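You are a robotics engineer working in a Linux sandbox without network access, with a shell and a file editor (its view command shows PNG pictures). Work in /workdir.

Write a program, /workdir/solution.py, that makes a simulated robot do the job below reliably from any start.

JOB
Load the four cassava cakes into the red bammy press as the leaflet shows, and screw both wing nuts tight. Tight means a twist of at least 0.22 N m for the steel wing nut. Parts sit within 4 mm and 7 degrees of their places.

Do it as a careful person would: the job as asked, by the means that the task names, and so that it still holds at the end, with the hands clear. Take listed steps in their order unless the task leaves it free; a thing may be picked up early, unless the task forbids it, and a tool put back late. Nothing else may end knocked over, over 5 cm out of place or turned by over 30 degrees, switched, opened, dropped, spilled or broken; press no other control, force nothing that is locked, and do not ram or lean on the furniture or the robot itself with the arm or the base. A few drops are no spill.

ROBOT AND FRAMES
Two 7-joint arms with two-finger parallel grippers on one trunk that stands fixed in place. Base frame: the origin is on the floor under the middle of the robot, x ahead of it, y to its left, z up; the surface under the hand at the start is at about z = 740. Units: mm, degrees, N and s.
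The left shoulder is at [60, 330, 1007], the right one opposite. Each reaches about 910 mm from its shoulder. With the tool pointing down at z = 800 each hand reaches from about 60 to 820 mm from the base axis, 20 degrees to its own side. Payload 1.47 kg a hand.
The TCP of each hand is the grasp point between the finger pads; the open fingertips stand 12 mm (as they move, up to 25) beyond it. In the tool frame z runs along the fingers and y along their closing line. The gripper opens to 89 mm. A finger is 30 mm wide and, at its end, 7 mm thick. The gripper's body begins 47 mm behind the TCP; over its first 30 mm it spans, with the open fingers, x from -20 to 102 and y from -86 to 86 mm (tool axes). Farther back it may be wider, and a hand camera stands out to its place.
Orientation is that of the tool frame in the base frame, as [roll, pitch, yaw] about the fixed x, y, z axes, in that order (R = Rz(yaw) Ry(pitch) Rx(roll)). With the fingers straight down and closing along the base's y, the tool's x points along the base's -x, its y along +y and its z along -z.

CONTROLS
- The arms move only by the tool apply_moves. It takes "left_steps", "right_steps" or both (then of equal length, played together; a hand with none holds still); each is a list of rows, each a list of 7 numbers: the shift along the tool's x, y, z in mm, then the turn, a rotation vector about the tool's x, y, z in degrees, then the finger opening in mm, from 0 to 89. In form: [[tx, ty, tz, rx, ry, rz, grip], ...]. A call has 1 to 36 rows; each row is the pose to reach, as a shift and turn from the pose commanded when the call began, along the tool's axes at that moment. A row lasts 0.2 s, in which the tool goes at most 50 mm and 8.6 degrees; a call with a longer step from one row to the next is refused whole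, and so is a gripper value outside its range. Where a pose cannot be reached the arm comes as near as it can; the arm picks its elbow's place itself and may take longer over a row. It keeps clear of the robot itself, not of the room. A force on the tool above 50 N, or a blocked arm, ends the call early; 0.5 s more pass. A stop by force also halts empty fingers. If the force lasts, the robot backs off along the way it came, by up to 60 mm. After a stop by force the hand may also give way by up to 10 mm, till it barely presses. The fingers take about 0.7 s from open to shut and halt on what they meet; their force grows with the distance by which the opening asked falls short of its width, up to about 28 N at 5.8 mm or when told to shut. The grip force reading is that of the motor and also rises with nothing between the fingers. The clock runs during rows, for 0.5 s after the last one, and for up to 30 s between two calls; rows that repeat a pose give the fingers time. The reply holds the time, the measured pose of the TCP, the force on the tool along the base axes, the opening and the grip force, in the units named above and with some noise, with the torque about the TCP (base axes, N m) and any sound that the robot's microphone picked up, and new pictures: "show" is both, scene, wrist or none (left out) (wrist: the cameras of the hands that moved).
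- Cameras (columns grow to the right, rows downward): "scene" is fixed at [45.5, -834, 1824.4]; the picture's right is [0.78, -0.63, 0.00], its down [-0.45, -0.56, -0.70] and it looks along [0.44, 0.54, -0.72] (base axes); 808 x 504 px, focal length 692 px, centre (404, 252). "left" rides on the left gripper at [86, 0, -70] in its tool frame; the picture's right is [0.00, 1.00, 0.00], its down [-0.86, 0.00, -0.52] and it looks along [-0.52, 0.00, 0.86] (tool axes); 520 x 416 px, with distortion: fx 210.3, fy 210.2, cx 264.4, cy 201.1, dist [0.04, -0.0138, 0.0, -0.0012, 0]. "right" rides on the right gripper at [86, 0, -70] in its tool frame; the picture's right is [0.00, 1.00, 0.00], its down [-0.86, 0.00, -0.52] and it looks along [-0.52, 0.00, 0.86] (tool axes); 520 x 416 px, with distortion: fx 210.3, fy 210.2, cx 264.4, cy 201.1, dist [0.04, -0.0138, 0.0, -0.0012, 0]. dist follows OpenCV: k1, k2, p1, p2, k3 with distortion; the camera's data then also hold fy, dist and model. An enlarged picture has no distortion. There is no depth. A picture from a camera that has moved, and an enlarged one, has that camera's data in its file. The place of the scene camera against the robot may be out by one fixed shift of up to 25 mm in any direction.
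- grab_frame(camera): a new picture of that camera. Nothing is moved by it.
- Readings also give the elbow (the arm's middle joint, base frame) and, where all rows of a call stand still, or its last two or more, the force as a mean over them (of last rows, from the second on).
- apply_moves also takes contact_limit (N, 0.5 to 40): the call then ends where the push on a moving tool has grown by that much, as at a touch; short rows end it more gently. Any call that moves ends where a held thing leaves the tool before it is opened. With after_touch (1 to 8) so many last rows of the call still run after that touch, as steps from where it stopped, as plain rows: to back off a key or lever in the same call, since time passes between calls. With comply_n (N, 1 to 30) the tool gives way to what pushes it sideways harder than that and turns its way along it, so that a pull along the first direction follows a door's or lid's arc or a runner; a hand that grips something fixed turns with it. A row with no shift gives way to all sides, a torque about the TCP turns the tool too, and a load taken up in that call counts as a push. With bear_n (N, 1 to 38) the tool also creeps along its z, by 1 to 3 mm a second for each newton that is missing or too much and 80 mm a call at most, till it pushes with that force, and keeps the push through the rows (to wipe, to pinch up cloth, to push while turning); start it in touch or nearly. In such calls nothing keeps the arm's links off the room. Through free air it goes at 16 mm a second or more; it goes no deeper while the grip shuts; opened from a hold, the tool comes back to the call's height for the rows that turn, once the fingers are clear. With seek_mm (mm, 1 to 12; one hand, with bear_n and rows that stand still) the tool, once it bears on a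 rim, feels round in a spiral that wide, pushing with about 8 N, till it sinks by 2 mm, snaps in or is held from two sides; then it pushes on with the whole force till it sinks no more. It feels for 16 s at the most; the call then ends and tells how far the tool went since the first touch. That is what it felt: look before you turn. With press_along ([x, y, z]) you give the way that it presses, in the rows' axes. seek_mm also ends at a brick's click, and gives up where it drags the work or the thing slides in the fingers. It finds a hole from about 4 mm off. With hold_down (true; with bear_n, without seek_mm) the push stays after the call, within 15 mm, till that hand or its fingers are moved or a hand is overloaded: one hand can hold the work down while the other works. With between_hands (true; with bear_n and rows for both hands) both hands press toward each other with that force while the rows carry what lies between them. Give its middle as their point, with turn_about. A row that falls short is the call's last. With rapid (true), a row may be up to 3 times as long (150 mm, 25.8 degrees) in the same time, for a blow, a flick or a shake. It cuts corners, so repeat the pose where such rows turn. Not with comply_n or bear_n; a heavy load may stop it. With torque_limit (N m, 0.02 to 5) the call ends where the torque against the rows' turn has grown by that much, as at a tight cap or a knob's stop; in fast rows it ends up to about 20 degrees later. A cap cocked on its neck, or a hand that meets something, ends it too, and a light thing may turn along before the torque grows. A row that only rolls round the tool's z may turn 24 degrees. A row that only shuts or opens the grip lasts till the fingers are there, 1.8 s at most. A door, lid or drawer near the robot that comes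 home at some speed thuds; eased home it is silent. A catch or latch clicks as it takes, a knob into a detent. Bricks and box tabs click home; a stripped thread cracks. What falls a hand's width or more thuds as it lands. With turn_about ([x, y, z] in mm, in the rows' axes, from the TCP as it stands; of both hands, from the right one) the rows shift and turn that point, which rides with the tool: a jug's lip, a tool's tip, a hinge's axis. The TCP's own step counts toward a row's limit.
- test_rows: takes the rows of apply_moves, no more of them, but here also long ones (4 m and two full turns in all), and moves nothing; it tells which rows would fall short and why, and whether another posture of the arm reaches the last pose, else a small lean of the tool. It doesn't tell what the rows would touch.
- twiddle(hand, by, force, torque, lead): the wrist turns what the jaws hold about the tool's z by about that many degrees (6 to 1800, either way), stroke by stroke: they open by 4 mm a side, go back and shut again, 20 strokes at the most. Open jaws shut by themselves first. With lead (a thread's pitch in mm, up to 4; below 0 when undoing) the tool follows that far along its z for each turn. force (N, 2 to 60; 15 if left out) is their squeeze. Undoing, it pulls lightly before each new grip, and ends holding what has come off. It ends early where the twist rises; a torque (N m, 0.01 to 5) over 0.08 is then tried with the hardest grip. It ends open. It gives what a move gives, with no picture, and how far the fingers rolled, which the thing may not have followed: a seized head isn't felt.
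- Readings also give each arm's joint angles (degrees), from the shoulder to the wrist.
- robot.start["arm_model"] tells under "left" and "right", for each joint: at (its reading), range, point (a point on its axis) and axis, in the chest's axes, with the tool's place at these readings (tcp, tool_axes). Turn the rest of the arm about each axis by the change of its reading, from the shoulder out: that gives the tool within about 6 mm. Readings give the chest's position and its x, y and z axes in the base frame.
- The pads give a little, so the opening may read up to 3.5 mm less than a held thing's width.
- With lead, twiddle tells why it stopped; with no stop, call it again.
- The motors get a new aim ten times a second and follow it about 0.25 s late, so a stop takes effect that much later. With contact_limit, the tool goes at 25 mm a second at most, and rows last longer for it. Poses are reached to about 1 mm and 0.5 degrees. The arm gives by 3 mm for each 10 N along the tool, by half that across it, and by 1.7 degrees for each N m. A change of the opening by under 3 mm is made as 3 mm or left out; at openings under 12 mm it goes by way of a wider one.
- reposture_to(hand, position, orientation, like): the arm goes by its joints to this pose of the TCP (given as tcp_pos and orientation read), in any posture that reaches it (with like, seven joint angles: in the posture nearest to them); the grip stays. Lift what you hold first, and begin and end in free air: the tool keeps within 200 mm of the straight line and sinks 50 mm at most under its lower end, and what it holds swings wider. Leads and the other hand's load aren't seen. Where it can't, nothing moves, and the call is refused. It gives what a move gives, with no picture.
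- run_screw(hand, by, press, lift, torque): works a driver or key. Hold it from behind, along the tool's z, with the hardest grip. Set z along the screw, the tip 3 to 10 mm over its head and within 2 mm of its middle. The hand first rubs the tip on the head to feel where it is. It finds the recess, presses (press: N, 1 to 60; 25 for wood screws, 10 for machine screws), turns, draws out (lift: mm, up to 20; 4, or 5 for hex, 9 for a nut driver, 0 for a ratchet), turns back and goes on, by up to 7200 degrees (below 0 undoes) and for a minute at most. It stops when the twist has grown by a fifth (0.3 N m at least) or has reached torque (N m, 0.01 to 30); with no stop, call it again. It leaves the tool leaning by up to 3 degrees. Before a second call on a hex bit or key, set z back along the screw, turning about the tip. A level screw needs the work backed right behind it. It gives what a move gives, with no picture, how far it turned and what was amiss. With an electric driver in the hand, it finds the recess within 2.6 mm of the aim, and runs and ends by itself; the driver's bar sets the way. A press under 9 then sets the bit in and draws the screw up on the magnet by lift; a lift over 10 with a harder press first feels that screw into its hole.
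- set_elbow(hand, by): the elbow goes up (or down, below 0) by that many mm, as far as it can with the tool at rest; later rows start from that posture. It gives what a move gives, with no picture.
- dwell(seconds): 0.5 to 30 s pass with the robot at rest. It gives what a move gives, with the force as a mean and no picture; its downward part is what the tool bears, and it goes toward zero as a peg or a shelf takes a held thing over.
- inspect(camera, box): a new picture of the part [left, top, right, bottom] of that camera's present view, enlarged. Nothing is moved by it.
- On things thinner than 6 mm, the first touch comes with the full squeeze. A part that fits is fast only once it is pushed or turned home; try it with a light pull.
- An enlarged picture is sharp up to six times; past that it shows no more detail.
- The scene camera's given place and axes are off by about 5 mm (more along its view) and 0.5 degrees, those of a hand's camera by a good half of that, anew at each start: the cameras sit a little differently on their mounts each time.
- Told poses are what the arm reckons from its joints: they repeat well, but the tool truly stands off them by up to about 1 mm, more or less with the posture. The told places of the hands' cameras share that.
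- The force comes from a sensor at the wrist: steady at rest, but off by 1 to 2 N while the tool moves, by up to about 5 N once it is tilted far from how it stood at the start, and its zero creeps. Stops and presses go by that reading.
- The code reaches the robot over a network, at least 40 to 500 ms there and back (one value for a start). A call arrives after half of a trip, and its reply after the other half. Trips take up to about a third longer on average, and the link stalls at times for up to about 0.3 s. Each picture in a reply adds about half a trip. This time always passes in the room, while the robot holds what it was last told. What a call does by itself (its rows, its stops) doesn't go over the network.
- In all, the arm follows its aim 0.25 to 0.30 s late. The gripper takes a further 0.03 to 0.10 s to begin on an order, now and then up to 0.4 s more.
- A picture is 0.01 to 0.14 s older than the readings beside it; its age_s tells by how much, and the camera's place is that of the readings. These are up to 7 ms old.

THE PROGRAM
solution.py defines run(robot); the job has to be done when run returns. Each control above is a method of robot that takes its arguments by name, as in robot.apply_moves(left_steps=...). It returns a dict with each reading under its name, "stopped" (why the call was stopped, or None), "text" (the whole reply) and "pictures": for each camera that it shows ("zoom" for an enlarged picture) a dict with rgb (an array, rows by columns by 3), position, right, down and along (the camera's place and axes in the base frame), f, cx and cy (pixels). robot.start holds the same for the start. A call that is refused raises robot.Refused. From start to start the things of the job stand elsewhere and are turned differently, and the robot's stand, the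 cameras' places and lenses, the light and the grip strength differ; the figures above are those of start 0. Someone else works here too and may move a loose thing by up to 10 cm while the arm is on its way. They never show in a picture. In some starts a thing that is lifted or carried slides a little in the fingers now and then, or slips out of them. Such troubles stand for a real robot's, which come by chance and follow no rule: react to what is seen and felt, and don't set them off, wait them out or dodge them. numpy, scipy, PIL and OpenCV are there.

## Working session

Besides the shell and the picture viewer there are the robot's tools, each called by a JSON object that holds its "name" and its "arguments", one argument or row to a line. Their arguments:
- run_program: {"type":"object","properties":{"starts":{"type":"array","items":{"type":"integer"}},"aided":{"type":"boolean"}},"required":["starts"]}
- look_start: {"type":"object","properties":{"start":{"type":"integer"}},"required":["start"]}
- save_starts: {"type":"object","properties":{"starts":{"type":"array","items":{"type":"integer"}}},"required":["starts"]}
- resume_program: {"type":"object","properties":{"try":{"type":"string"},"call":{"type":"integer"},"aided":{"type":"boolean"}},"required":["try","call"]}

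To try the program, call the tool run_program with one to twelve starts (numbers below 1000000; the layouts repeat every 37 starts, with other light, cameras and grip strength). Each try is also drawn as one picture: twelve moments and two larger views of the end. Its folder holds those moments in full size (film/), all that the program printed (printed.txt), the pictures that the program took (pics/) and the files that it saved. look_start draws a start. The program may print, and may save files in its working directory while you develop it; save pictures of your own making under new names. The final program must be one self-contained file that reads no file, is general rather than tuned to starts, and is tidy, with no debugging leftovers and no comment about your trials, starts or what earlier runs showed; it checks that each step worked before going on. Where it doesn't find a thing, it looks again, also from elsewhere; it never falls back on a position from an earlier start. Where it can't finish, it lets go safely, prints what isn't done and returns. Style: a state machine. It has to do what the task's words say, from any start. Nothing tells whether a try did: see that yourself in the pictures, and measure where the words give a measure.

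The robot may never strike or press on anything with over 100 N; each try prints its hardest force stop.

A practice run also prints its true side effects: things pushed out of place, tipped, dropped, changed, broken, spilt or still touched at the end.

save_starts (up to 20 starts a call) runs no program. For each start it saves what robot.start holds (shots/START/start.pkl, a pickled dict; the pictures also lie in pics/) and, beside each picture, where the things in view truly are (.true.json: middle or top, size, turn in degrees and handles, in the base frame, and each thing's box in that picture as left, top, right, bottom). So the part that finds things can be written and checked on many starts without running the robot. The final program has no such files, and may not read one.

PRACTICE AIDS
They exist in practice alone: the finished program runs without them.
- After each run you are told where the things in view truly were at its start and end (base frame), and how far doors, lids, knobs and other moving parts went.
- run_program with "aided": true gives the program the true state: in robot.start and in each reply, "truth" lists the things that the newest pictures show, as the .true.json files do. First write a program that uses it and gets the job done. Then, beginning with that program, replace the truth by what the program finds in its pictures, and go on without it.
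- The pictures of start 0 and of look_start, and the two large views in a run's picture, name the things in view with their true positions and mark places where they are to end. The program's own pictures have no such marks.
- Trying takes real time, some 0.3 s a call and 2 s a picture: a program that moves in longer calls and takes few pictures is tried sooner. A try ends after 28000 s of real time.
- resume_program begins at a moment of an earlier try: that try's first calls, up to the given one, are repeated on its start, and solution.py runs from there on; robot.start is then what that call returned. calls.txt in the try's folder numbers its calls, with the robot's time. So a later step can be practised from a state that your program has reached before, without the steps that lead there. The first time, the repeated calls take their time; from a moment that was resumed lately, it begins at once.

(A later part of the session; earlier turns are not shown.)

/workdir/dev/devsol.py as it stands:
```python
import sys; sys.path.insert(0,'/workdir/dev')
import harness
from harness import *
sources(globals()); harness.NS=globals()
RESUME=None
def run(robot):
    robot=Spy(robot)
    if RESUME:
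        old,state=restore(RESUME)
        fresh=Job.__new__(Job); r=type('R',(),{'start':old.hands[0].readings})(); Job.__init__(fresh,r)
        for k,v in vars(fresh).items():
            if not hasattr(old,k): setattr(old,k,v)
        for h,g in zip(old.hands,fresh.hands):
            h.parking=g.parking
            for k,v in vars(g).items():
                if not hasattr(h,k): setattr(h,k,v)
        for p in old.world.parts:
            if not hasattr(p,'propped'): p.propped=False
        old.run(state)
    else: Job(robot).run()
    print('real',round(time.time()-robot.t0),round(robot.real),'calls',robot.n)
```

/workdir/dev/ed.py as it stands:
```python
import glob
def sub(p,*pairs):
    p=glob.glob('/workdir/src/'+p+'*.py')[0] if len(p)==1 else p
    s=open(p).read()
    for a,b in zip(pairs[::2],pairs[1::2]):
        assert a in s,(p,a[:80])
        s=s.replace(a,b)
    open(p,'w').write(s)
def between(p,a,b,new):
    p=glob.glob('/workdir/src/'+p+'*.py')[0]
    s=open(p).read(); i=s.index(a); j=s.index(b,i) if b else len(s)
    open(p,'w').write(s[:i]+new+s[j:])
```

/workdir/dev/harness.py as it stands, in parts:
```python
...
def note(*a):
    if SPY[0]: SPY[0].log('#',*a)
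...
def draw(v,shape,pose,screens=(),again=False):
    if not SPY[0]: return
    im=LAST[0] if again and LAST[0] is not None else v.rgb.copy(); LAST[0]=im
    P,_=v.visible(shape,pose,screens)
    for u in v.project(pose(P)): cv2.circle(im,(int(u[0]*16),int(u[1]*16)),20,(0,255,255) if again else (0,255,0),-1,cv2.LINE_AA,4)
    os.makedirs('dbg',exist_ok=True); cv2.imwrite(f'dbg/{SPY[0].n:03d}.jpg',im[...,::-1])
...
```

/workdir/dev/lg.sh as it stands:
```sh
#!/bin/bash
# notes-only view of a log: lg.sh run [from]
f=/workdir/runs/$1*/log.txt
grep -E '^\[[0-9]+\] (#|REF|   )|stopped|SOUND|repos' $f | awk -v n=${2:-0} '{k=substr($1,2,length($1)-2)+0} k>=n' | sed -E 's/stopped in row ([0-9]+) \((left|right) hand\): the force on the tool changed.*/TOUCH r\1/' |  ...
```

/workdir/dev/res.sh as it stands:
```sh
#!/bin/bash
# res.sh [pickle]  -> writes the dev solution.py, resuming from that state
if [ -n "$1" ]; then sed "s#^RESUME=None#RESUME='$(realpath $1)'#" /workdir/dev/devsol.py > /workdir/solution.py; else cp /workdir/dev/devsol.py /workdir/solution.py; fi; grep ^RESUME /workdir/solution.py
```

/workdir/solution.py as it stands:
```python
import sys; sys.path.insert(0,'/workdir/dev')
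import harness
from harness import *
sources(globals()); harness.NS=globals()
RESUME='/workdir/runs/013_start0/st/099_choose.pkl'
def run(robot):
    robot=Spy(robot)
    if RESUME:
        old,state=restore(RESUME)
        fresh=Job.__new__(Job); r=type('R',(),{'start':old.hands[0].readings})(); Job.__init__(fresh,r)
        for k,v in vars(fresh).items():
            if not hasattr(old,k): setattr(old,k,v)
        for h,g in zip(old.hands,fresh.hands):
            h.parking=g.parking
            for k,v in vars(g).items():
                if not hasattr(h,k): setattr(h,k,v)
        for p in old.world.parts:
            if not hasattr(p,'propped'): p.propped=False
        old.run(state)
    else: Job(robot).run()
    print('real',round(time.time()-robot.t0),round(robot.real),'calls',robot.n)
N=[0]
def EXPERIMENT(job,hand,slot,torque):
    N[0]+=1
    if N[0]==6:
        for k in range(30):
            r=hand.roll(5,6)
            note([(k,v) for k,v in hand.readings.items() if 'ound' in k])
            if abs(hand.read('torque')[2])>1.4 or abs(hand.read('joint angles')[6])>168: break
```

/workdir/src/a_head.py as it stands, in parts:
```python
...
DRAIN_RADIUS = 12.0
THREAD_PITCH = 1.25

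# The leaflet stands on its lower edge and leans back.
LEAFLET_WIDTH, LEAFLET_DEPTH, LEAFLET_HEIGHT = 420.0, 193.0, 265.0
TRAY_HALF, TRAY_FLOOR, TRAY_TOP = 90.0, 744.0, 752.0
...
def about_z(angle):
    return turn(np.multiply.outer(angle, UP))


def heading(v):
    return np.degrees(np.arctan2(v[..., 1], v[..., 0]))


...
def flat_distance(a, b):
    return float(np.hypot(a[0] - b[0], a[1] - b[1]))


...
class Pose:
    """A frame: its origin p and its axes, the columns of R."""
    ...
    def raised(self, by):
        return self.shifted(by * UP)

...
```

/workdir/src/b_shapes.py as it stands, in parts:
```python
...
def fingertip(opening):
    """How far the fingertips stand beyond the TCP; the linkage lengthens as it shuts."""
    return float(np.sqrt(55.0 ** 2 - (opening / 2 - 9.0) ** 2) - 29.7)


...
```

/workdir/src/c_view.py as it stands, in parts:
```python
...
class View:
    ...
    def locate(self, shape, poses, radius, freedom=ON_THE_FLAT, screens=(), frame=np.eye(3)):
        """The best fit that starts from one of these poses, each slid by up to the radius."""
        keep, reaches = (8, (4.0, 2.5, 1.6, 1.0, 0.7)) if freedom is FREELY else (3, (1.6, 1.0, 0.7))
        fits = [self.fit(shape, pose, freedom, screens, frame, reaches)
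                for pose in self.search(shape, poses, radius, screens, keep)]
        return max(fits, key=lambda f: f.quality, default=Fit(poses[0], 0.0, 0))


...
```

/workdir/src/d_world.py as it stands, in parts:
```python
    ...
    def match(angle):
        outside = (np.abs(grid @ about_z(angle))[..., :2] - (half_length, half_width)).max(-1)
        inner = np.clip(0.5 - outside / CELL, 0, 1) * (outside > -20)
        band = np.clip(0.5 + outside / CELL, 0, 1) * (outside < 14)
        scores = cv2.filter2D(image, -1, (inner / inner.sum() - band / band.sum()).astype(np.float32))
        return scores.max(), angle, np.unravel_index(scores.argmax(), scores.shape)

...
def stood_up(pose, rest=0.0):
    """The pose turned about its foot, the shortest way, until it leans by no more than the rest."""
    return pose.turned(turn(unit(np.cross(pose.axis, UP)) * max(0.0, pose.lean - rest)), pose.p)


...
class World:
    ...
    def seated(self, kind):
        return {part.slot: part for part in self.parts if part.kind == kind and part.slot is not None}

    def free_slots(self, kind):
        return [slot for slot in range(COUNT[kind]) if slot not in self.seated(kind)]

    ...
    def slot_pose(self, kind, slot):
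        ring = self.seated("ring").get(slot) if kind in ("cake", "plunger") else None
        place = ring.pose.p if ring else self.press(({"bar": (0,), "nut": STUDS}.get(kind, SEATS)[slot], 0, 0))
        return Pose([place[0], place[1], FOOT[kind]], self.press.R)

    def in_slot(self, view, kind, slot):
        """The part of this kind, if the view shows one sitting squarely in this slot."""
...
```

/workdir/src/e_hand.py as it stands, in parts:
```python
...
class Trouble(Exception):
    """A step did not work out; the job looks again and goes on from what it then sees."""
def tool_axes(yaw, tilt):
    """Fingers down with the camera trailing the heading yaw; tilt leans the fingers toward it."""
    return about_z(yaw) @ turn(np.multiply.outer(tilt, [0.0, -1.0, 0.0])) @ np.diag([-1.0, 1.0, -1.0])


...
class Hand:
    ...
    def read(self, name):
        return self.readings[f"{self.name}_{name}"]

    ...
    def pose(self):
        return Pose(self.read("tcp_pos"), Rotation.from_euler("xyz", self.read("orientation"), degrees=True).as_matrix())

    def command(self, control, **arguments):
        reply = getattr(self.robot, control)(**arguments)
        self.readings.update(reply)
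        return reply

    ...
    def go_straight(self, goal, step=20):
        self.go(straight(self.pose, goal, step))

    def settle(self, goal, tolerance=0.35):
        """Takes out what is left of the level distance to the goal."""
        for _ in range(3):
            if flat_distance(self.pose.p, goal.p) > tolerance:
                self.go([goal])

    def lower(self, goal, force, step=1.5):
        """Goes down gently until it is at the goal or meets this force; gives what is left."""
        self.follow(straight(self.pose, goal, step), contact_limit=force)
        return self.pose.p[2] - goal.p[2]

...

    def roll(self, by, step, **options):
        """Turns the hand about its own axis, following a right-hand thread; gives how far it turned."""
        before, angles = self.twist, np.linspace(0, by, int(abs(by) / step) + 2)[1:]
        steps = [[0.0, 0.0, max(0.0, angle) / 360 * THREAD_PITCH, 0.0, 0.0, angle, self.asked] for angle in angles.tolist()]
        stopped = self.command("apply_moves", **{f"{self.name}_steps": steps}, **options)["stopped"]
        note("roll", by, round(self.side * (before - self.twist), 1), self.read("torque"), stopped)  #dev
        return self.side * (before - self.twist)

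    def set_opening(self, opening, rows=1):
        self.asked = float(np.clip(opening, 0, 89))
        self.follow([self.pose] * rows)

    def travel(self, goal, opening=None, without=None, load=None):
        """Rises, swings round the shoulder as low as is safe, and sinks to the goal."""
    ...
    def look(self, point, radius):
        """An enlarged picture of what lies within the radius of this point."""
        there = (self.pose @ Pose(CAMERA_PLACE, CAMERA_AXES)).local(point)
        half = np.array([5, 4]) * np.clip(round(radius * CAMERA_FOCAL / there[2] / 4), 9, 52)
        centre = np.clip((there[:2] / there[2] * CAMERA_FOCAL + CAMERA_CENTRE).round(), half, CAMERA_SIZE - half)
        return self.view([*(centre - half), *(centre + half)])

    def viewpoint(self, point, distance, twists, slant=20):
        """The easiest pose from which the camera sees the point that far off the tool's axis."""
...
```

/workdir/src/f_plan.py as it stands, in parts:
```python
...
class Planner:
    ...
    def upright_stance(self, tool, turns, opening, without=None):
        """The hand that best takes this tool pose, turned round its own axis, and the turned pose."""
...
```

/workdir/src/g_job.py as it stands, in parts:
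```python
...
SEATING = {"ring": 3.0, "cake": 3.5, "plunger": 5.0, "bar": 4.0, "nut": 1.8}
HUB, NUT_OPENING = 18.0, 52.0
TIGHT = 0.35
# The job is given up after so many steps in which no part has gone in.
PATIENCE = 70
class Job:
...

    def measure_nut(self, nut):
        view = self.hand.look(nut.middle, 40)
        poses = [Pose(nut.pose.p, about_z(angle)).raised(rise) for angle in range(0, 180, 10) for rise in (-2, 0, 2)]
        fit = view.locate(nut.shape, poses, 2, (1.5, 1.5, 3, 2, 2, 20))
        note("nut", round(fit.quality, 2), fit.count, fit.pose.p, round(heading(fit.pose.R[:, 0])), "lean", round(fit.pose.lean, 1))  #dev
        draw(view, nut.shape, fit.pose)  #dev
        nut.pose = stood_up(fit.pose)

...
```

```bash
cd /workdir; dev/lg.sh 018 99 150 | awk '/in slot nut 1/{f=1} f' | head -120; echo ...;  dev/lg.sh 018 99 150 | grep -E 'TROUBLE|sought|nudge|missing'
```

```text
[270] # in slot nut 1 0.88 137 [-0.99  0.18  0.  ] lean 0.6
[273] # nut 0.88 156 [ 593.32 -223.41  846.29] 100 lean 0.1
[276] # shut [0.03, 0.01, -0.02]
[277] # roll 188.59385145891866 189.0 [0.14, 0.05, 0.02] None
[279] # roll -180 -180.5 [-0.06, -0.1, -0.01] None
[280] # shut [0.01, -0.06, -0.01]
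[281] # roll 179.86732536376186 180.0 [0.01, -0.08, 0.02] None
[283] # roll -180 -180.1 [0.0, -0.06, -0.01] None
[284] # shut [0.08, 0.01, -0.02]
[285] # roll 180.03124386592015 180.2 [0.0, -0.04, 0.04] None
[287] # roll -180 -180.4 [0.04, -0.03, -0.02] None
[288] # shut [0.03, -0.01, -0.02]
[289] # roll 179.93141839893397 180.3 [0.05, 0.02, 0.02] None
[291] # roll -180 -180.3 [0.02, 0.05, -0.01] None
[292] # shut [0.04, 0.02, -0.02]
[293] # roll 179.97766226213355 180.1 [0.0, -0.1, 0.01] None
[295] # roll -180 -180.4 [-0.02, -0.03, -0.01] None
[296] # shut [0.02, 0.02, -0.01]
[297] r apply 9 {'torque_limit': 0.1} t601 [592.9, -223.1, 874.0] [-179.8, 0.2, 36.7] F [-1.0, -0.3, 0.1] op 9.0 16.8 19.0 q [4, 20, 8, 107, -3, 53, -
[297] # roll 180.04682834297301 54.7 [0.1, 0.01, -0.04] stopped in row 5 (right hand): the torque grew by the amount asked; the commanded pose is now 
[299] # twist 0.02 total 964.4309198370681
[301] # nut 0.92 138 [ 592.98 -223.08  843.11] 58 lean 0.3
[303] # nut 0.9 147 [592.76  82.55 846.63] 70 lean 0.2
[306] # shut [0.07, 0.0, -0.02]
[307] # roll 132.02670661262945 132.0 [0.09, -0.05, 0.0] None
[309] # roll -180 -180.3 [0.08, -0.04, -0.01] None
[310] # shut [0.05, 0.04, -0.02]
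[311] # roll 180.2472172312361 180.4 [0.03, -0.02, 0.02] None
[313] # roll -180 -180.2 [0.02, -0.07, -0.02] None
[314] # shut [0.01, -0.06, -0.03]
[315] # roll 180.04131270882718 180.2 [0.07, -0.09, 0.02] None
[317] # roll -180 -180.2 [0.08, -0.09, -0.02] None
[318] # shut [0.05, -0.04, -0.01]
[319] # roll 179.8587959956699 180.0 [0.06, 0.06, 0.02] None
[321] # roll -180 -180.4 [0.05, -0.09, -0.01] None
[322] # shut [0.0, -0.02, 0.0]
[323] # roll 180.14482831896515 180.2 [0.11, 0.0, 0.01] None
[325] # roll -180 -180.3 [-0.01, -0.01, 0.0] None
[326] # shut [0.0, -0.06, 0.0]
[327] # roll 179.94803598953382 180.5 [0.16, 0.09, 0.01] None
[329] # roll -180 -180.0 [0.0, -0.09, -0.01] None
[330] # shut [0.01, -0.07, -0.01]
[331] # roll 179.91478086747037 179.8 [0.03, 0.07, 0.02] None
[333] # roll -180 -180.4 [0.0, 0.03, -0.02] None
[334] # shut [0.03, 0.01, 0.0]
[335] # roll 180.17224495772862 180.5 [0.11, 0.1, 0.01] None
[337] # roll -180 -180.4 [0.09, -0.03, -0.02] None
[338] # shut [0.11, -0.03, -0.02]
[339] # roll 179.94943227597352 180.4 [0.12, 0.05, 0.02] None
[341] # roll -180 -180.3 [-0.04, -0.06, -0.02] None
[342] # shut [-0.01, -0.01, -0.02]
[343] # roll 180.08452302035647 180.2 [0.15, 0.03, 0.01] None
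[345] # roll -180 -180.1 [-0.01, -0.03, -0.02] None
[346] # shut [0.02, 0.03, -0.01]
[347] # roll 179.77640076633406 180.1 [0.1, -0.02, 0.01] None
[349] # roll -180 -180.0 [0.06, -0.1, -0.03] None
[350] # shut [0.0, -0.05, -0.03]
[351] # roll 180.05102614974194 180.2 [0.08, -0.03, 0.02] None
[353] # roll -180 -180.2 [0.01, -0.09, -0.03] None
[354] # shut [0.0, 0.03, 0.0]
[355] r apply 9 {'torque_limit': 0.1} t718 [592.2, 82.7, 869.8] [180.0, 0.0, 9.5] F [-0.8, 0.7, 0.0] op 9.0 16.8 22.2 q [35, 47, 5, 64, -4, 69, 30] st
[355] # roll 180.0786222008931 108.4 [0.01, -0.06, -0.04] stopped in row 7 (right hand): the torque grew by the amount asked; the commanded pose is no
[357] # twist 0.01 total 2222.7339940980314
[359] # nut 0.94 139 [592.7   82.76 839.54] 31 lean 0.3
[361] # nut 0.9 156 [592.05  82.36 838.45] 31 lean 0.2
[364] # shut [0.13, -0.03, -0.01]
[365] # roll 93.2086663051821 93.1 [0.19, -0.03, 0.03] None
[367] # roll -180 -180.1 [-0.03, 0.08, -0.02] None
[368] # shut [0.02, -0.05, -0.01]
[368] REFUSED apply_moves the rows must be a list of 1 to 36 entries
[368] # TROUBLE the rows must be a list of 1 to 36 entries
[372] # nut 0.91 150 [ 592.84 -223.27  843.04] 58 lean 0.3
[375] # shut [0.06, -0.02, -0.02]
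[376] # roll 146.76957109535005 146.7 [0.09, 0.02, 0.0] None
[378] # roll -180 -179.9 [0.1, 0.0, -0.01] None
[379] # shut [0.13, 0.03, -0.02]
[380] # roll 179.9366682228022 179.8 [0.1, -0.09, 0.02] None
[382] # roll -180 -180.3 [0.05, -0.01, -0.02] None
[383] # shut [0.07, 0.01, -0.04]
[384] # roll 180.39696985826333 180.8 [0.04, 0.02, -0.01] None
[386] # roll -180 -180.4 [0.06, 0.03, -0.03] None
[387] # shut [0.07, 0.03, -0.02]
[388] r apply 8 {'torque_limit': 0.1} t782 [593.0, -223.2, 871.7] [179.7, 0.1, -43.2] F [-0.5, -0.3, 0.5] op 9.0 17.8 25.1 q [14, 20, -3, 107, 1, 53, 
[388] # roll 179.82598525068704 134.4 [0.09, -0.03, -0.08] stopped in row 7 (right hand): the torque grew by the amount asked; the commanded pose is n
[390] # twist -0.04000000000000001 total 641.581738724129
[392] # nut 0.83 142 [ 592.75 -222.67  840.07] 141 lean 0.9
[394] # nut 0.94 136 [592.53  82.57 839.01] 121 lean 1.1
[397] # shut [0.05, -0.02, -0.01]
[398] r apply 9 {'torque_limit': 0.1} t801 [592.6, 82.6, 868.5] [-179.9, 0.1, 29.2] F [0.0, -0.3, -0.6] op 9.0 16.8 22.1 q [31, 48, 11, 64, -9, 69, 13
[398] # roll 183.43255324129143 92.0 [0.12, -0.07, -0.15] stopped in row 5 (right hand): the torque grew by the amount asked; the commanded pose is no
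[400] # twist -0.06 total 91.99883525739823
[402] # nut 0.93 138 [592.24  82.36 838.33] 49 lean 0.3
[404] # nut 0.88 155 [592.73  82.68 839.07] 49 lean 0.5
[409] # shut [0.03, -0.04, -0.03]
[410] r apply 28 {'torque_limit': 0.35} t818 [592.7, 82.7, 869.1] [-179.9, 0.2, 25.8] F [-0.9, -0.5, -0.4] op 9.0 16.8 22.0 q [32, 48, 10, 64, -8, 69,
[410] # roll 111.23220417526383 23.2 [0.07, -0.11, -0.1] stopped in row 8 (right hand): the torque grew by the amount asked; the commanded pose is now
[412] # twist -0.030000000000000002 total 23.20017453248215
[414] # nut 0.94 139 [592.18  82.8  838.24] 47 lean 0.1
[416] # nut 0.57 138 [ 592.27 -222.33  839.64] 130 lean 0.9
[420] # shut [0.05, -0.02, -0.06]
[420] REFUSED apply_moves the rows must be a list of 1 to 36 entries
[420] # TROUBLE the rows must be a list of 1 to 36 entries
[424] # nut 0.87 140 [ 593.28 -223.4   840.92] 143 lean 0.3
[428] # shut [0.05, -0.06, -0.03]
[429] r apply 3 {'torque_limit': 0.1} t854 [593.2, -224.0, 870.7] [179.9, -0.1, -64.3] F [-0.2, -1.1, 0.0] op 9.0 16.8 19.7 q [18, 20, -7, 108, 3, 53,
[429] # roll 51.98800184549927 27.5 [0.06, -0.03, -0.12] stopped in row 3 (right hand): the torque grew by the amount asked; the commanded pose is now
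[431] # roll 5 4.8 [0.06, -0.03, 0.06] None
[431] # []
[432] # roll 5 4.9 [0.1, -0.06, 0.08] None
[432] # []
[433] # roll 5 5.0 [0.06, 0.02, 0.09] None
[433] # []
[434] # roll 5 5.2 [0.06, 0.03, 0.05] None
[434] # []
[435] # roll 5 4.8 [0.11, 0.02, 0.12] None
[435] # []
[436] # roll 5 5.1 [-0.01, 0.0, 0.11] None
[436] # []
[437] # roll 5 4.8 [0.06, 0.03, 0.07] None
[437] # []
...
[254] # sought: off [ 0.92  0.48 -0.98]
[368] # TROUBLE the rows must be a list of 1 to 36 entries
[420] # TROUBLE the rows must be a list of 1 to 36 entries
[491] # TROUBLE the rows must be a list of 1 to 36 entries
[542] # TROUBLE the rows must be a list of 1 to 36 entries
[575] # TROUBLE the rows must be a list of 1 to 36 entries
[606] # TROUBLE the rows must be a list of 1 to 36 entries
```

```bash
cd /workdir; awk '{k=substr($1,2,length($1)-2)+0} k>=428 && k<=466' runs/018_start0/log.txt | grep -E '# roll|twist|# nut' | awk '{printf "%s %s %s %s | ", $1,$5,$8,$9}'; echo; grep -E '^\[(297|398|410|429)\] # roll' runs/018_start0/log.txt | cut -c1-500; dev/lg.sh 018 466 70 | grep -E '# (roll [0-9]|twist|nut)' | sed -E 's/roll ([0-9]+)\.[0-9]+/roll \1/' | cut -c1-62 | paste - - ; grep -o "('nut', [^)]*)" runs/018_start0/truth.txt | tail -40 | uniq | tr -d '\n'
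```

```text
[429] 27.5 -0.12] stopped | [431] 4.8 0.06] None | [432] 4.9 0.08] None | [433] 5.0 0.09] None | [434] 5.2 0.05] None | [435] 4.8 0.12] None | [436] 5.1 0.11] None | [437] 4.8 0.07] None | [438] 4.9 0.1] None | [439] 5.3 0.06] None | [440] 4.7 0.11] None | [441] 5.0 0.16] None | [442] 5.2 0.14] None | [443] 5.1 0.16] None | [444] 4.9 0.13] None | [445] 5.0 0.03] None | [446] 5.0 0.04] None | [447] 4.9 0.01] None | [448] 5.4 -0.01] None | [449] 4.8 0.02] None | [450] 4.9 0.03] None | [451] total   | [453] 137 -223.1 840.24] | [456] 142 839.13] 50 | [460] 25.0 -0.08] stopped | [462] total   | [464] 140 838.2 ] | [466] 153 838.6 ] | 
[297] # roll 180.04682834297301 54.7 [0.1, 0.01, -0.04] stopped in row 5 (right hand): the torque grew by the amount asked; the commanded pose is now the measured one
[398] # roll 183.43255324129143 92.0 [0.12, -0.07, -0.15] stopped in row 5 (right hand): the torque grew by the amount asked; the commanded pose is now the measured one
[410] # roll 111.23220417526383 23.2 [0.07, -0.11, -0.1] stopped in row 8 (right hand): the torque grew by the amount asked; the commanded pose is now the measured one
[429] # roll 51.98800184549927 27.5 [0.06, -0.03, -0.12] stopped in row 3 (right hand): the torque grew by the amount asked; the commanded pose is now the measured one
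[466] # nut 0.89 153 [592.31  82.57 838.6 ] 32 lean 0.5	[470] # roll 94 23.0 [-0.03, 0.04, 0.13] stopped in row
[472] # twist 0.11 total 23.001166634124615	[474] # nut 0.92 139 [592.66  82.82 838.67] 31 lean 0.2
[476] # nut 0.9 144 [ 592.65 -223.59  840.17] 39 lean 0.4	[480] # roll 127 64.9 [0.07, -0.05, -0.05] stopped in r
[482] # twist 0.0 total 64.92620412627386	[484] # nut 0.88 139 [ 592.81 -222.95  839.94] -3 lean 0.4
[487] # nut 0.87 157 [591.61  82.21 838.37] 31 lean 0.3	[496] # nut 0.88 156 [ 592.75 -223.11  840.29] -4 lean 0.5
[501] # roll 84 24.0 [0.06, 0.03, -0.13] stopped in row 	[503] # twist -0.060000000000000005 total 24.022921319366986
[505] # nut 0.91 139 [ 592.34 -222.84  839.45] 171 lean 0.3	[507] # nut 0.88 147 [592.12  82.33 838.26] 31 lean 0.5
[512] # roll 93 24.6 [0.1, 0.02, 0.09] stopped in row 3	[514] # twist 0.03 total 24.590890164166126
[516] # nut 0.93 138 [592.28  82.53 838.12] 27 lean 0.3	[518] # nut 0.9 147 [592.32  82.53 838.29] 27 lean 0.5
[522] # roll 89 22.6 [0.09, 0.08, 0.14] stopped in row 	[524] # twist 0.19 total 22.611558064079816
[526] # nut 0.91 139 [592.08  82.71 838.33] 27 lean 0.2	[528] # nut 0.9 150 [ 592.52 -223.01  839.74] 171 lean 0.5
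[532] # roll 80 24.3 [0.04, -0.01, -0.12] stopped in ro	[534] # twist -0.030000000000000002 total 24.327224168140816
[536] # nut 0.87 139 [ 592.37 -222.49  838.95] 168 lean 0.4	[539] # nut 0.89 152 [591.71  82.61 839.24] 27 lean 0.3
[547] # nut 0.87 155 [ 592.51 -223.08  839.34] 167 lean 0.3	[551] # roll 76 26.0 [0.07, -0.06, -0.09] stopped in ro
[553] # twist -0.060000000000000005 total 25.951145025636322	[555] # nut 0.81 139 [ 592.1  -222.22  838.77] 153 lean 0.9
[558] # nut 0.87 152 [591.57  82.46 838.94] 27 lean 0.3	[563] # roll 152 24.9 [0.09, 0.14, -0.06] stopped in row
[565] # twist -0.06 total 24.88608641693665	[567] # nut 0.94 138 [591.68  82.63 838.74] 22 lean 0.3
[569] # nut 0.88 147 [591.39  82.41 838.3 ] 22 lean 0.5	[580] # nut 0.68 143 [ 592.55 -222.59  839.67] 156 lean 0.4
[586] # roll 64 25.3 [0.21, -0.02, -0.12] stopped in ro	[588] # twist -0.060000000000000005 total 25.32979382769844
[590] # nut 0.89 139 [ 592.55 -222.38  839.29] 150 lean 0.2	[593] # nut 0.88 158 [591.55  82.4  838.81] 22 lean 0.4
[597] # roll 146 24.0 [-0.22, 0.06, 0.57] stopped in ro	[599] # twist 0.5499999999999999 total 24.021720745330583
[601] # nut 0.91 138 [591.14  82.61 838.43] 22 lean 0.5	[603] # nut 0.87 156 [591.52  82.62 838.84] 22 lean 0.6
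[611] # nut 0.88 156 [ 592.85 -223.02  840.11] 150 lean 0.5	[616] # roll 59 25.5 [0.08, -0.09, -0.11] stopped in ro
[618] # twist -0.06999999999999999 total 25.532565123387144	[620] # nut 0.89 139 [ 592.89 -222.76  839.69] 136 lean 0.3
[623] # nut 0.85 157 [591.56  82.64 838.93] 22 lean 0.5	[628] # roll 146 25.0 [0.04, 0.21, -0.05] stopped in ro
[630] # twist -0.06 total 25.046103008340054	[632] # nut 0.92 139 [591.5   82.89 838.73] 15 lean 0.4
[634] # nut 0.62 144 [591.7  82.6 838.8] 18 lean 0.4	[638] # roll 143 25.7 [0.1, 0.07, 0.21] stopped in row 
[640] # twist 0.21000000000000002 total 25.74639608324648	[642] # nut 0.91 138 [591.4   82.85 838.72] 15 lean 0.4
[645] # nut 0.81 144 [ 592.65 -222.75  839.71] 135 lean 0.1	[649] # roll 43 22.3 [0.13, -0.11, -0.01] stopped in ro
[651] # twist 0.01 total 22.275515326417406	[653] # nut 0.92 136 [ 593.3  -222.62  839.82] 134 lean 0.4
[656] # nut 0.9 157 [591.21  82.21 838.52] 15 lean 0.5	[662] # roll 140 22.9 [0.09, 0.13, 0.22] stopped in row
[664] # twist 0.16 total 22.880476094255414	[666] # nut 0.91 137 [591.49  82.72 838.71] 15 lean 0.3
[669] # nut 0.88 155 [ 592.79 -222.83  839.95] 134 lean 0.2	[673] # roll 42 22.7 [0.05, -0.08, 0.07] stopped in row
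[675] # twist 0.09000000000000001 total 22.677606020944125	[677] # nut 0.91 136 [ 593.38 -222.74  840.  ] 133 lean 0.4
('nut', [593.0, 82.0, 851.0], 28.0, 0)('nut', [593.0, -224.0, 852.0], -8.0, 0)('nut', [593.0, -224.0, 852.0], -12.0, 0)('nut', [593.0, 82.0, 851.0], 28.0, 0)('nut', [593.0, -224.0, 852.0], -12.0, 0)('nut', [593.0, -224.0, 852.0], -26.0, 0)('nut', [593.0, 82.0, 851.0], 28.0, 0)('nut', [593.0, -224.0, 852.0], -26.0, 0)('nut', [593.0, 82.0, 851.0], 22.0, 0)('nut', [593.0, -224.0, 852.0], -25.0, 0)('nut', [593.0, 82.0, 851.0], 22.0, 0)('nut', [593.0, -224.0, 852.0], -25.0, 0)('nut', [593.0, -224.0, 852.0], -29.0, 0)('nut', [593.0, 82.0, 851.0], 22.0, 0)('nut', [593.0, -224.0, 852.0], -29.0, 0)('nut', [593.0, 82.0, 851.0], 22.0, 0)('nut', [593.0, -224.0, 852.0], -29.0, 0)('nut', [593.0, 82.0, 851.0], 22.0, 0)('nut', [593.0, -224.0, 852.0], -29.0, 0)('nut', [593.0, -224.0, 852.0], -44.0, 0)('nut', [593.0, 82.0, 851.0], 22.0, 0)('nut', [593.0, -224.0, 852.0], -44.0, 0)('nut', [593.0, 82.0, 851.0], 16.0, 0)('nut', [593.0, -224.0, 852.0], -44.0, 0)('nut', [593.0, 82.0, 851.0], 16.0, 0)('nut', [593.0, -224.0, 852.0], -44.0, 0)('nut', [593.0, 82.0, 851.0], 16.0, 0)('nut', [593.0, -224.0, 852.0], -44.0, 0)('nut', [593.0, -224.0, 852.0], -46.0, 0)('nut', [593.0, 82.0, 851.0], 16.0, 0)('nut', [593.0, -224.0, 852.0], -46.0, 0)('nut', [593.0, 82.0, 851.0], 16.0, 0)('nut', [593.0, -224.0, 852.0], -46.0, 0)('nut', [593.0, -224.0, 852.0], -47.0, 0)
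```

```bash
cd /workdir/dev
cat > /tmp/e.py <<'E'
import sys; sys.path.insert(0,'/workdir/dev')
from ed import *
between('e','    def roll(','    def set_opening(','''    def roll(self, by, step):
        """Turns the hand about its axis along the thread; tells whether a tight twist stopped it."""
        angles = np.linspace(0, by, min(36, int(abs(by) / step) + 1) + 1)[1:].tolist()
        steps = [[0.0, 0.0, max(0.0, angle) / 360 * THREAD_PITCH, 0.0, 0.0, angle, self.asked] for angle in angles]
        stopped = self.command("apply_moves", **{f"{self.name}_steps": steps}, torque_limit=TIGHT)["stopped"]
        if stopped and "torque" not in stopped:
            raise Trouble(stopped)
        return bool(stopped)

''')
between('g','    def measure_nut(','def run(robot)','''    def measure_nut(self, slot):
        """Finds how a nut is turned and how far down its stud it has come."""
        nut = self.world.seated("nut")[slot]
        view = self.hand.look(nut.middle, 40)
        poses = [Pose(nut.pose.p, about_z(angle)).raised(rise) for angle in range(0, 180, 10) for rise in (-4, 0, 4)]
        fit = view.locate(nut.shape, poses, 2, (1.5, 1.5, 3, 2, 2, 20))
        note("nut", slot, round(fit.quality, 2), fit.count, fit.pose.p, round(heading(fit.pose.R[:, 0])), "lean", round(fit.pose.lean, 1))  #dev
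        draw(view, nut.shape, fit.pose)  #dev
        if fit.quality < FAIR_FIT:
            self.world.parts.remove(nut)
            self.focus, self.lost = nut.middle, "nut"
            raise Trouble("the nut is not on its stud")
        nut.pose = stood_up(fit.pose)
        return nut.pose.p[2]

    def over_nut(self, nut):
        """The hand, and its pose, whose pads close on the nut's hub with the wings between them."""
        tool = Pose(nut.pose.p + (5 + fingertip(HUB)) * UP, tool_axes(heading(nut.pose.R[:, 0]), 0.0))
        return self.planner.upright_stance(tool, np.array([0.0, 180.0]), NUT_OPENING, nut)

    def turn_nut(self, slot, lowest, step):
        """Screws a nut down to the lowest height by half turns; gives the angle if it gets tight before."""
        nut = self.world.seated("nut")[slot]
        hand, tool = self.over_nut(nut)
        self.use(hand)
        hand.travel(tool.raised(45), NUT_OPENING)
        wanted = (self.measure_nut(slot) - lowest) / THREAD_PITCH * 360
        tool = min((Pose(nut.pose.p + (5 + fingertip(HUB)) * UP, tool_axes(heading(nut.pose.R[:, 0]) + half, 0.0))
                    for half in (0, 180)), key=lambda pose: pose.gap(hand.pose)[1])
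        hand.go_straight(tool.raised(24), 10)
        hand.settle(tool.raised(24), 0.7)
        if hand.lower(tool, 5, 3) > 2:
            raise Trouble("the fingers met something on their way to the nut")
        turned, tight = 0.0, False
        while not tight and turned < wanted - 10:
            if turned:
                hand.roll(-180, 22.5)
                hand.settle(Pose(tool.p - THREAD_PITCH * turned / 360 * UP, hand.pose.R), 0.9)
            hand.set_opening(HUB - 9)
            if not -4 < hand.read("opening") - HUB < 8:
                raise Trouble("the fingers missed the nut")
            before = hand.twist
            tight = hand.roll(np.clip(100 + hand.side * (before - 180), 15, wanted - turned + 5), step)
            turned += abs(hand.twist - before) + 0.1
            hand.set_opening(NUT_OPENING)
        note("turned", round(turned), "of", round(wanted), tight)  #dev
        nut.pose = nut.pose.raised(-THREAD_PITCH * turned / 360)
        hand.go_straight(hand.pose.raised(45), 10)
        self.measure_nut(slot)
        return turned if tight else None

    def screw(self):
        """Runs both nuts down until they are nearly on the bar, so that it stays level."""
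        for slot, nut in self.world.seated("nut").items():
            if nut.pose.p[2] > BAR_TOP + 2.5:
                self.steps += 6
                self.turn_nut(slot, BAR_TOP + 0.5, 22.5)
                return "screw"
        return "tighten"

    def tighten(self):
        """Tightens the nuts in turn, until neither gives any more."""
        nuts = self.world.seated("nut")
        slot = min(set(nuts) - self.tight, key=lambda slot: flat_distance(nuts[slot].middle, self.hand.pose.p))
        self.steps += 3
        turned = self.turn_nut(slot, BAR_TOP - 3.5, 5)
        if turned is None or nuts[slot].pose.p[2] > BAR_TOP + 2.5:
            raise Trouble("the nut has not come tight on the bar")
        self.tight = {slot} | (self.tight if turned < BACKLASH + 25 else set())
        return "tighten" if len(self.tight) < len(nuts) else "review"

    def review(self):
        """Looks at the loaded press as a whole from above."""
        hand, middle = self.hands[0], self.world.slot_pose("bar", 0).p
        self.use(hand)
        hand.travel(hand.viewpoint(middle, 330, ANY_TWIST) or hand.parking, 89)
        view = hand.look(middle, 200)
        self.done = self.world.in_slot(view, "bar", 0) is not None
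        EXPERIMENT(self)  #dev
        return None

    def finish(self):
        """Leaves the hands empty and clear, and tells what is not done."""
        left = [f"{len(self.world.free_slots(kind))} x {kind} not in place" for kind in COUNT if self.world.free_slots(kind)]
        left += [f"{2 - len(self.tight)} x nut not tight"] * (len(self.tight) < 2)
        print("Not done: " + ", ".join(left) if left else "The press is loaded and both nuts are tight.")


''')
sub('g','HUB, NUT_OPENING = 18.0, 52.0\nTIGHT = 0.35\n','''# A nut is turned by its hub; it may slip by the backlash before the pads meet its wings.
HUB, NUT_OPENING, BACKLASH = 18.0, 52.0, 24.0
BAR_TOP = FOOT["bar"] + 18
''')
sub('a','THREAD_PITCH = 1.25\n','THREAD_PITCH = 1.25\n# The twist (N m) at which a nut is left, safely over the 0.22 that is asked for.\nTIGHT = 0.35\n')
sub('/workdir/dev/devsol.py','def run(robot):','def EXPERIMENT(job): pass\ndef run(robot):')
E
python /tmp/e.py; ./res.sh; cat >> ../solution.py <<'E'
def EXPERIMENT(job):
    global TIGHT
    for TIGHT in (0.35,0.25,0.5,0.65,0.8,1.0,1.3):
        note('LIMIT',TIGHT)
        try: job.turn_nut(0,835,3)
        except Trouble as t: note(t); break
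        note([(k,v) for k,v in job.hand.readings.items() if 'ound' in k or 'heard' in k])
E
```

```text
RESUME=None
```

{"name": "run_program", "arguments": {
  "starts": [2],
  "aided": true
}}

```text
start 2: the program ran to its end; ended at 1003 s after 520 calls; force stops 0; side effects: none; picture: runs/019_start2/film.png
truly, at the start (base frame, mm): press ring middle [418.0, 190.0, 758.0], turned -44.0 degrees; cassava cake middle [559.0, -435.0, 755.0], turned -118.0 degrees; wooden plunger middle [686.0, 30.0, 760.0], turned -91.0 degrees; press ring middle [502.0, 79.0, 758.0], turned -72.0 degrees; cassava cake middle [522.0, -506.0, 755.0], turned -118.0 degrees; wooden plunger middle [744.0, 118.0, 760.0], turned -21.0 degrees; press ring middle [573.0, 273.0, 758.0], turned -170.0 degrees; cassava cake middle [630.0, -473.0, 755.0], turned -118.0 degrees; wooden plunger middle [740.0, -115.0, 760.0], turned -59.0 degrees; press ring middle [681.0, 169.0, 758.0], turned 145.0 degrees; cassava cake middle [593.0, -543.0, 755.0], turned -118.0 degrees; wooden plunger middle [709.0, -286.0, 760.0], turned -95.0 degrees; press bar middle [429.0, -227.0, 749.0], turned 86.0 degrees; steel wing nut middle [759.0, 192.0, 749.0], turned -41.0 degrees; steel wing nut middle [674.0, -346.0, 751.0], turned -72.0 degrees
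truly, at the end (base frame, mm): press ring middle [594.0, -174.0, 778.0], turned -85.0 degrees; wooden plunger middle [594.0, -240.0, 802.0], turned -132.0 degrees; press ring middle [593.0, -240.0, 778.0], turned -101.0 degrees; wooden plunger middle [591.0, -109.0, 802.0], turned -41.0 degrees; press ring middle [593.0, -43.0, 778.0], turned 160.0 degrees; wooden plunger middle [594.0, -43.0, 802.0], turned -49.0 degrees; press ring middle [592.0, -109.0, 778.0], turned 126.0 degrees; wooden plunger middle [594.0, -173.0, 802.0], turned -85.0 degrees; press bar middle [592.0, -141.0, 831.0], turned 90.0 degrees; steel wing nut middle [593.0, 12.0, 851.0], turned 134.0 degrees; steel wing nut middle [593.0, -294.0, 851.0], turned -27.0 degrees; blue enamel tray middle [576.0, -489.0, 746.0], turned -118.0 degrees; leaflet middle [892.0, -141.0, 873.0], turned -90.0 degrees
Step 'tighten' did not work out: the nut has not come tight on the bar
The press is loaded and both nuts are tight.
real 981 943 calls 520
```

```bash
cd /workdir; cat > dev/sm.sh <<'E'
#!/bin/bash
# compact summary: moves, troubles, odd values
for d in /workdir/runs/$1*; do echo "== $d"; python - $d <<'P'
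import sys,re
L=open(sys.argv[1]+'/log.txt').read().splitlines(); out=[]
for l in L:
    m=re.match(r'\[(\d+)\] (.*)',l)
    if not m: continue
    n,t=m.groups(); w=t.split()
    if t.startswith('# move'): out.append(f"\n{n} {w[2]} {w[3][0]}{w[4][0]} c{w[5]} "+re.sub(r'\.\d*|\s+(?=\s)','',t[t.index('['):t.index(']')+1]).replace('[ ','[')+' '+' '.join(t[t.index(']')+1:].split()).replace('tilt ','t'))
    elif t.startswith('# held'): 
        v=[float(x) for x in t[t.index('[')+1:t.index(']')].split()]
        if float(w[2])<0.7 or max(map(abs,v))>3 or float(w[-1])>3: out.append(f"held@{n}:{w[2]},{[round(x) for x in v]},{w[-1]}")
    elif t.startswith('# target'):
        v=[float(x) for x in t[t.index('[')+1:t.index(']')].split()]
        if float(w[2])<0.6 or max(map(abs,v))>2: out.append(f"tgt@{n}:{w[2]},{[round(x,1) for x in v]}")
    elif t.startswith('# in slot'):
        if float(w[5])<0.75 or (w[3]=='cake' and float(w[5])<0.87): out.append(f"slot@{n}:{w[3]}{w[4]},{w[5]}")
    elif t.startswith('# pick shift'):
        v=[float(x) for x in t[t.index('[')+1:t.index(']')].split()]
        if max(map(abs,v))>3 or 'False' in t: out.append(f"pick@{n}:{[round(x) for x in v]}{'False' if 'False' in t else ''}")
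    elif t.startswith('# lowered') or t.startswith('# sought'):
        v=[float(x) for x in t[t.index('[')+1:t.index(']')].split()]
        if v[2]>1.5 or 'sought' in t: out.append(f"{w[1]}@{n}{[round(x,1) for x in v]}")
    elif t.startswith('# missing'): out.append(f"\n{n} "+t[2:t.index(']')+1])
    elif t.startswith('# nut'): 
        if float(w[3])<0.75: out.append(f"nutq@{n}:{w[3]}")
    elif t.startswith('# turned'): out.append(f"turn@{n}:{w[2]}/{w[4]}{w[5][0]}")
    elif t.startswith('# calibrated'):
        if w[3]!='True': out.append(t)
    elif t.startswith(('# TROUBLE','REFUSED','# new goal','# nudged','# set down','# LIMIT')): out.append(f"@{n} {t.lstrip('# ')[:110]};")
    elif t.startswith('==') and w[1] in('search','nudge','review'): out.append(f"{w[1].upper()}@{n}")
    if 'SOUND' in t: out.append(f"@{n} "+t[t.index('SOUND'):][:80])
    if ' repos ' in t: out.append('untangle')
print(' '.join(out))
P
done
E
chmod +x dev/sm.sh; dev/sm.sh 019; dev/lg.sh 019 300 120 | awk '/in slot nut/{f=1} f' | grep -E '# (nut|turned|LIMIT|\[|in slot)'
```

```text
== /workdir/runs/019_start2
untangle untangle 
35 missing [] 
35 ring l2 c15 [680 166 758 ] 0 t10 10 lowered:@48[0.6, -1.2, 7.3] sought:@49[-0.9, -0.5, 1.0] 
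52 ring l3 c13 [572 271 758 ] 0 t0 0 
67 ring r0 c13 [502 77 758 ] 0 t0 0 
81 ring r1 c13 [418 187 758 ] 0 t0 0 
94 cake r3 c16 [558 -435 755 ] 0 t0 0 
108 cake r1 c16 [629 -473 755 ] 0 t0 0 
121 cake r0 c16 [592 -544 755 ] 0 t0 0 
137 cake r2 c16 [521 -507 755 ] 0 t0 0 
152 plunger r3 c19 [740 -116 760 ] 0 t10 10 
167 plunger r1 c19 [708 -287 760 ] 0 t10 10 
181 plunger l2 c20 [746 116 760 ] 0 t10 10 
197 plunger r0 c22 [687 29 760 ] 0 t10 10 untangle 
214 bar r0 c19 [428 -228 749 ] 0 t0 0 tgt@221:0.0,[0.0, 0.0, 0.0] lowered:@224[0.1, 0.1, 2.1] slot@227:bar0,0.7 
227 nut r0 c9 [673 -347 751 ] 0 t0 0 
243 nut lN c52 [760 191 749] 92 t38 46 untangle held@253:0.88,[-1, -1, 0],6.2 @255 set down: left 0.4; 
258 nut l1 c4 [599 163 751 ] 0 t0 0 turn@301:1005/1712T turn@311:31/436T turn@346:1200/1792T turn@356:24/1703T @358 TROUBLE the nut has not come tight on the bar; turn@367:31/489T turn@376:29/645T turn@409:1126/1745T turn@426:400/1867T turn@436:26/953T REVIEW@438 @440 LIMIT 0.35; turn@447:25/1548T @449 LIMIT 0.25; turn@460:97/1503T @462 LIMIT 0.5; turn@481:655/1739T @483 LIMIT 0.65; turn@491:38/1005T @493 LIMIT 0.8; turn@500:24/785T @502 LIMIT 1.0; turn@509:26/782T @511 LIMIT 1.3; nutq@513:0.7 turn@518:39/1107T
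```

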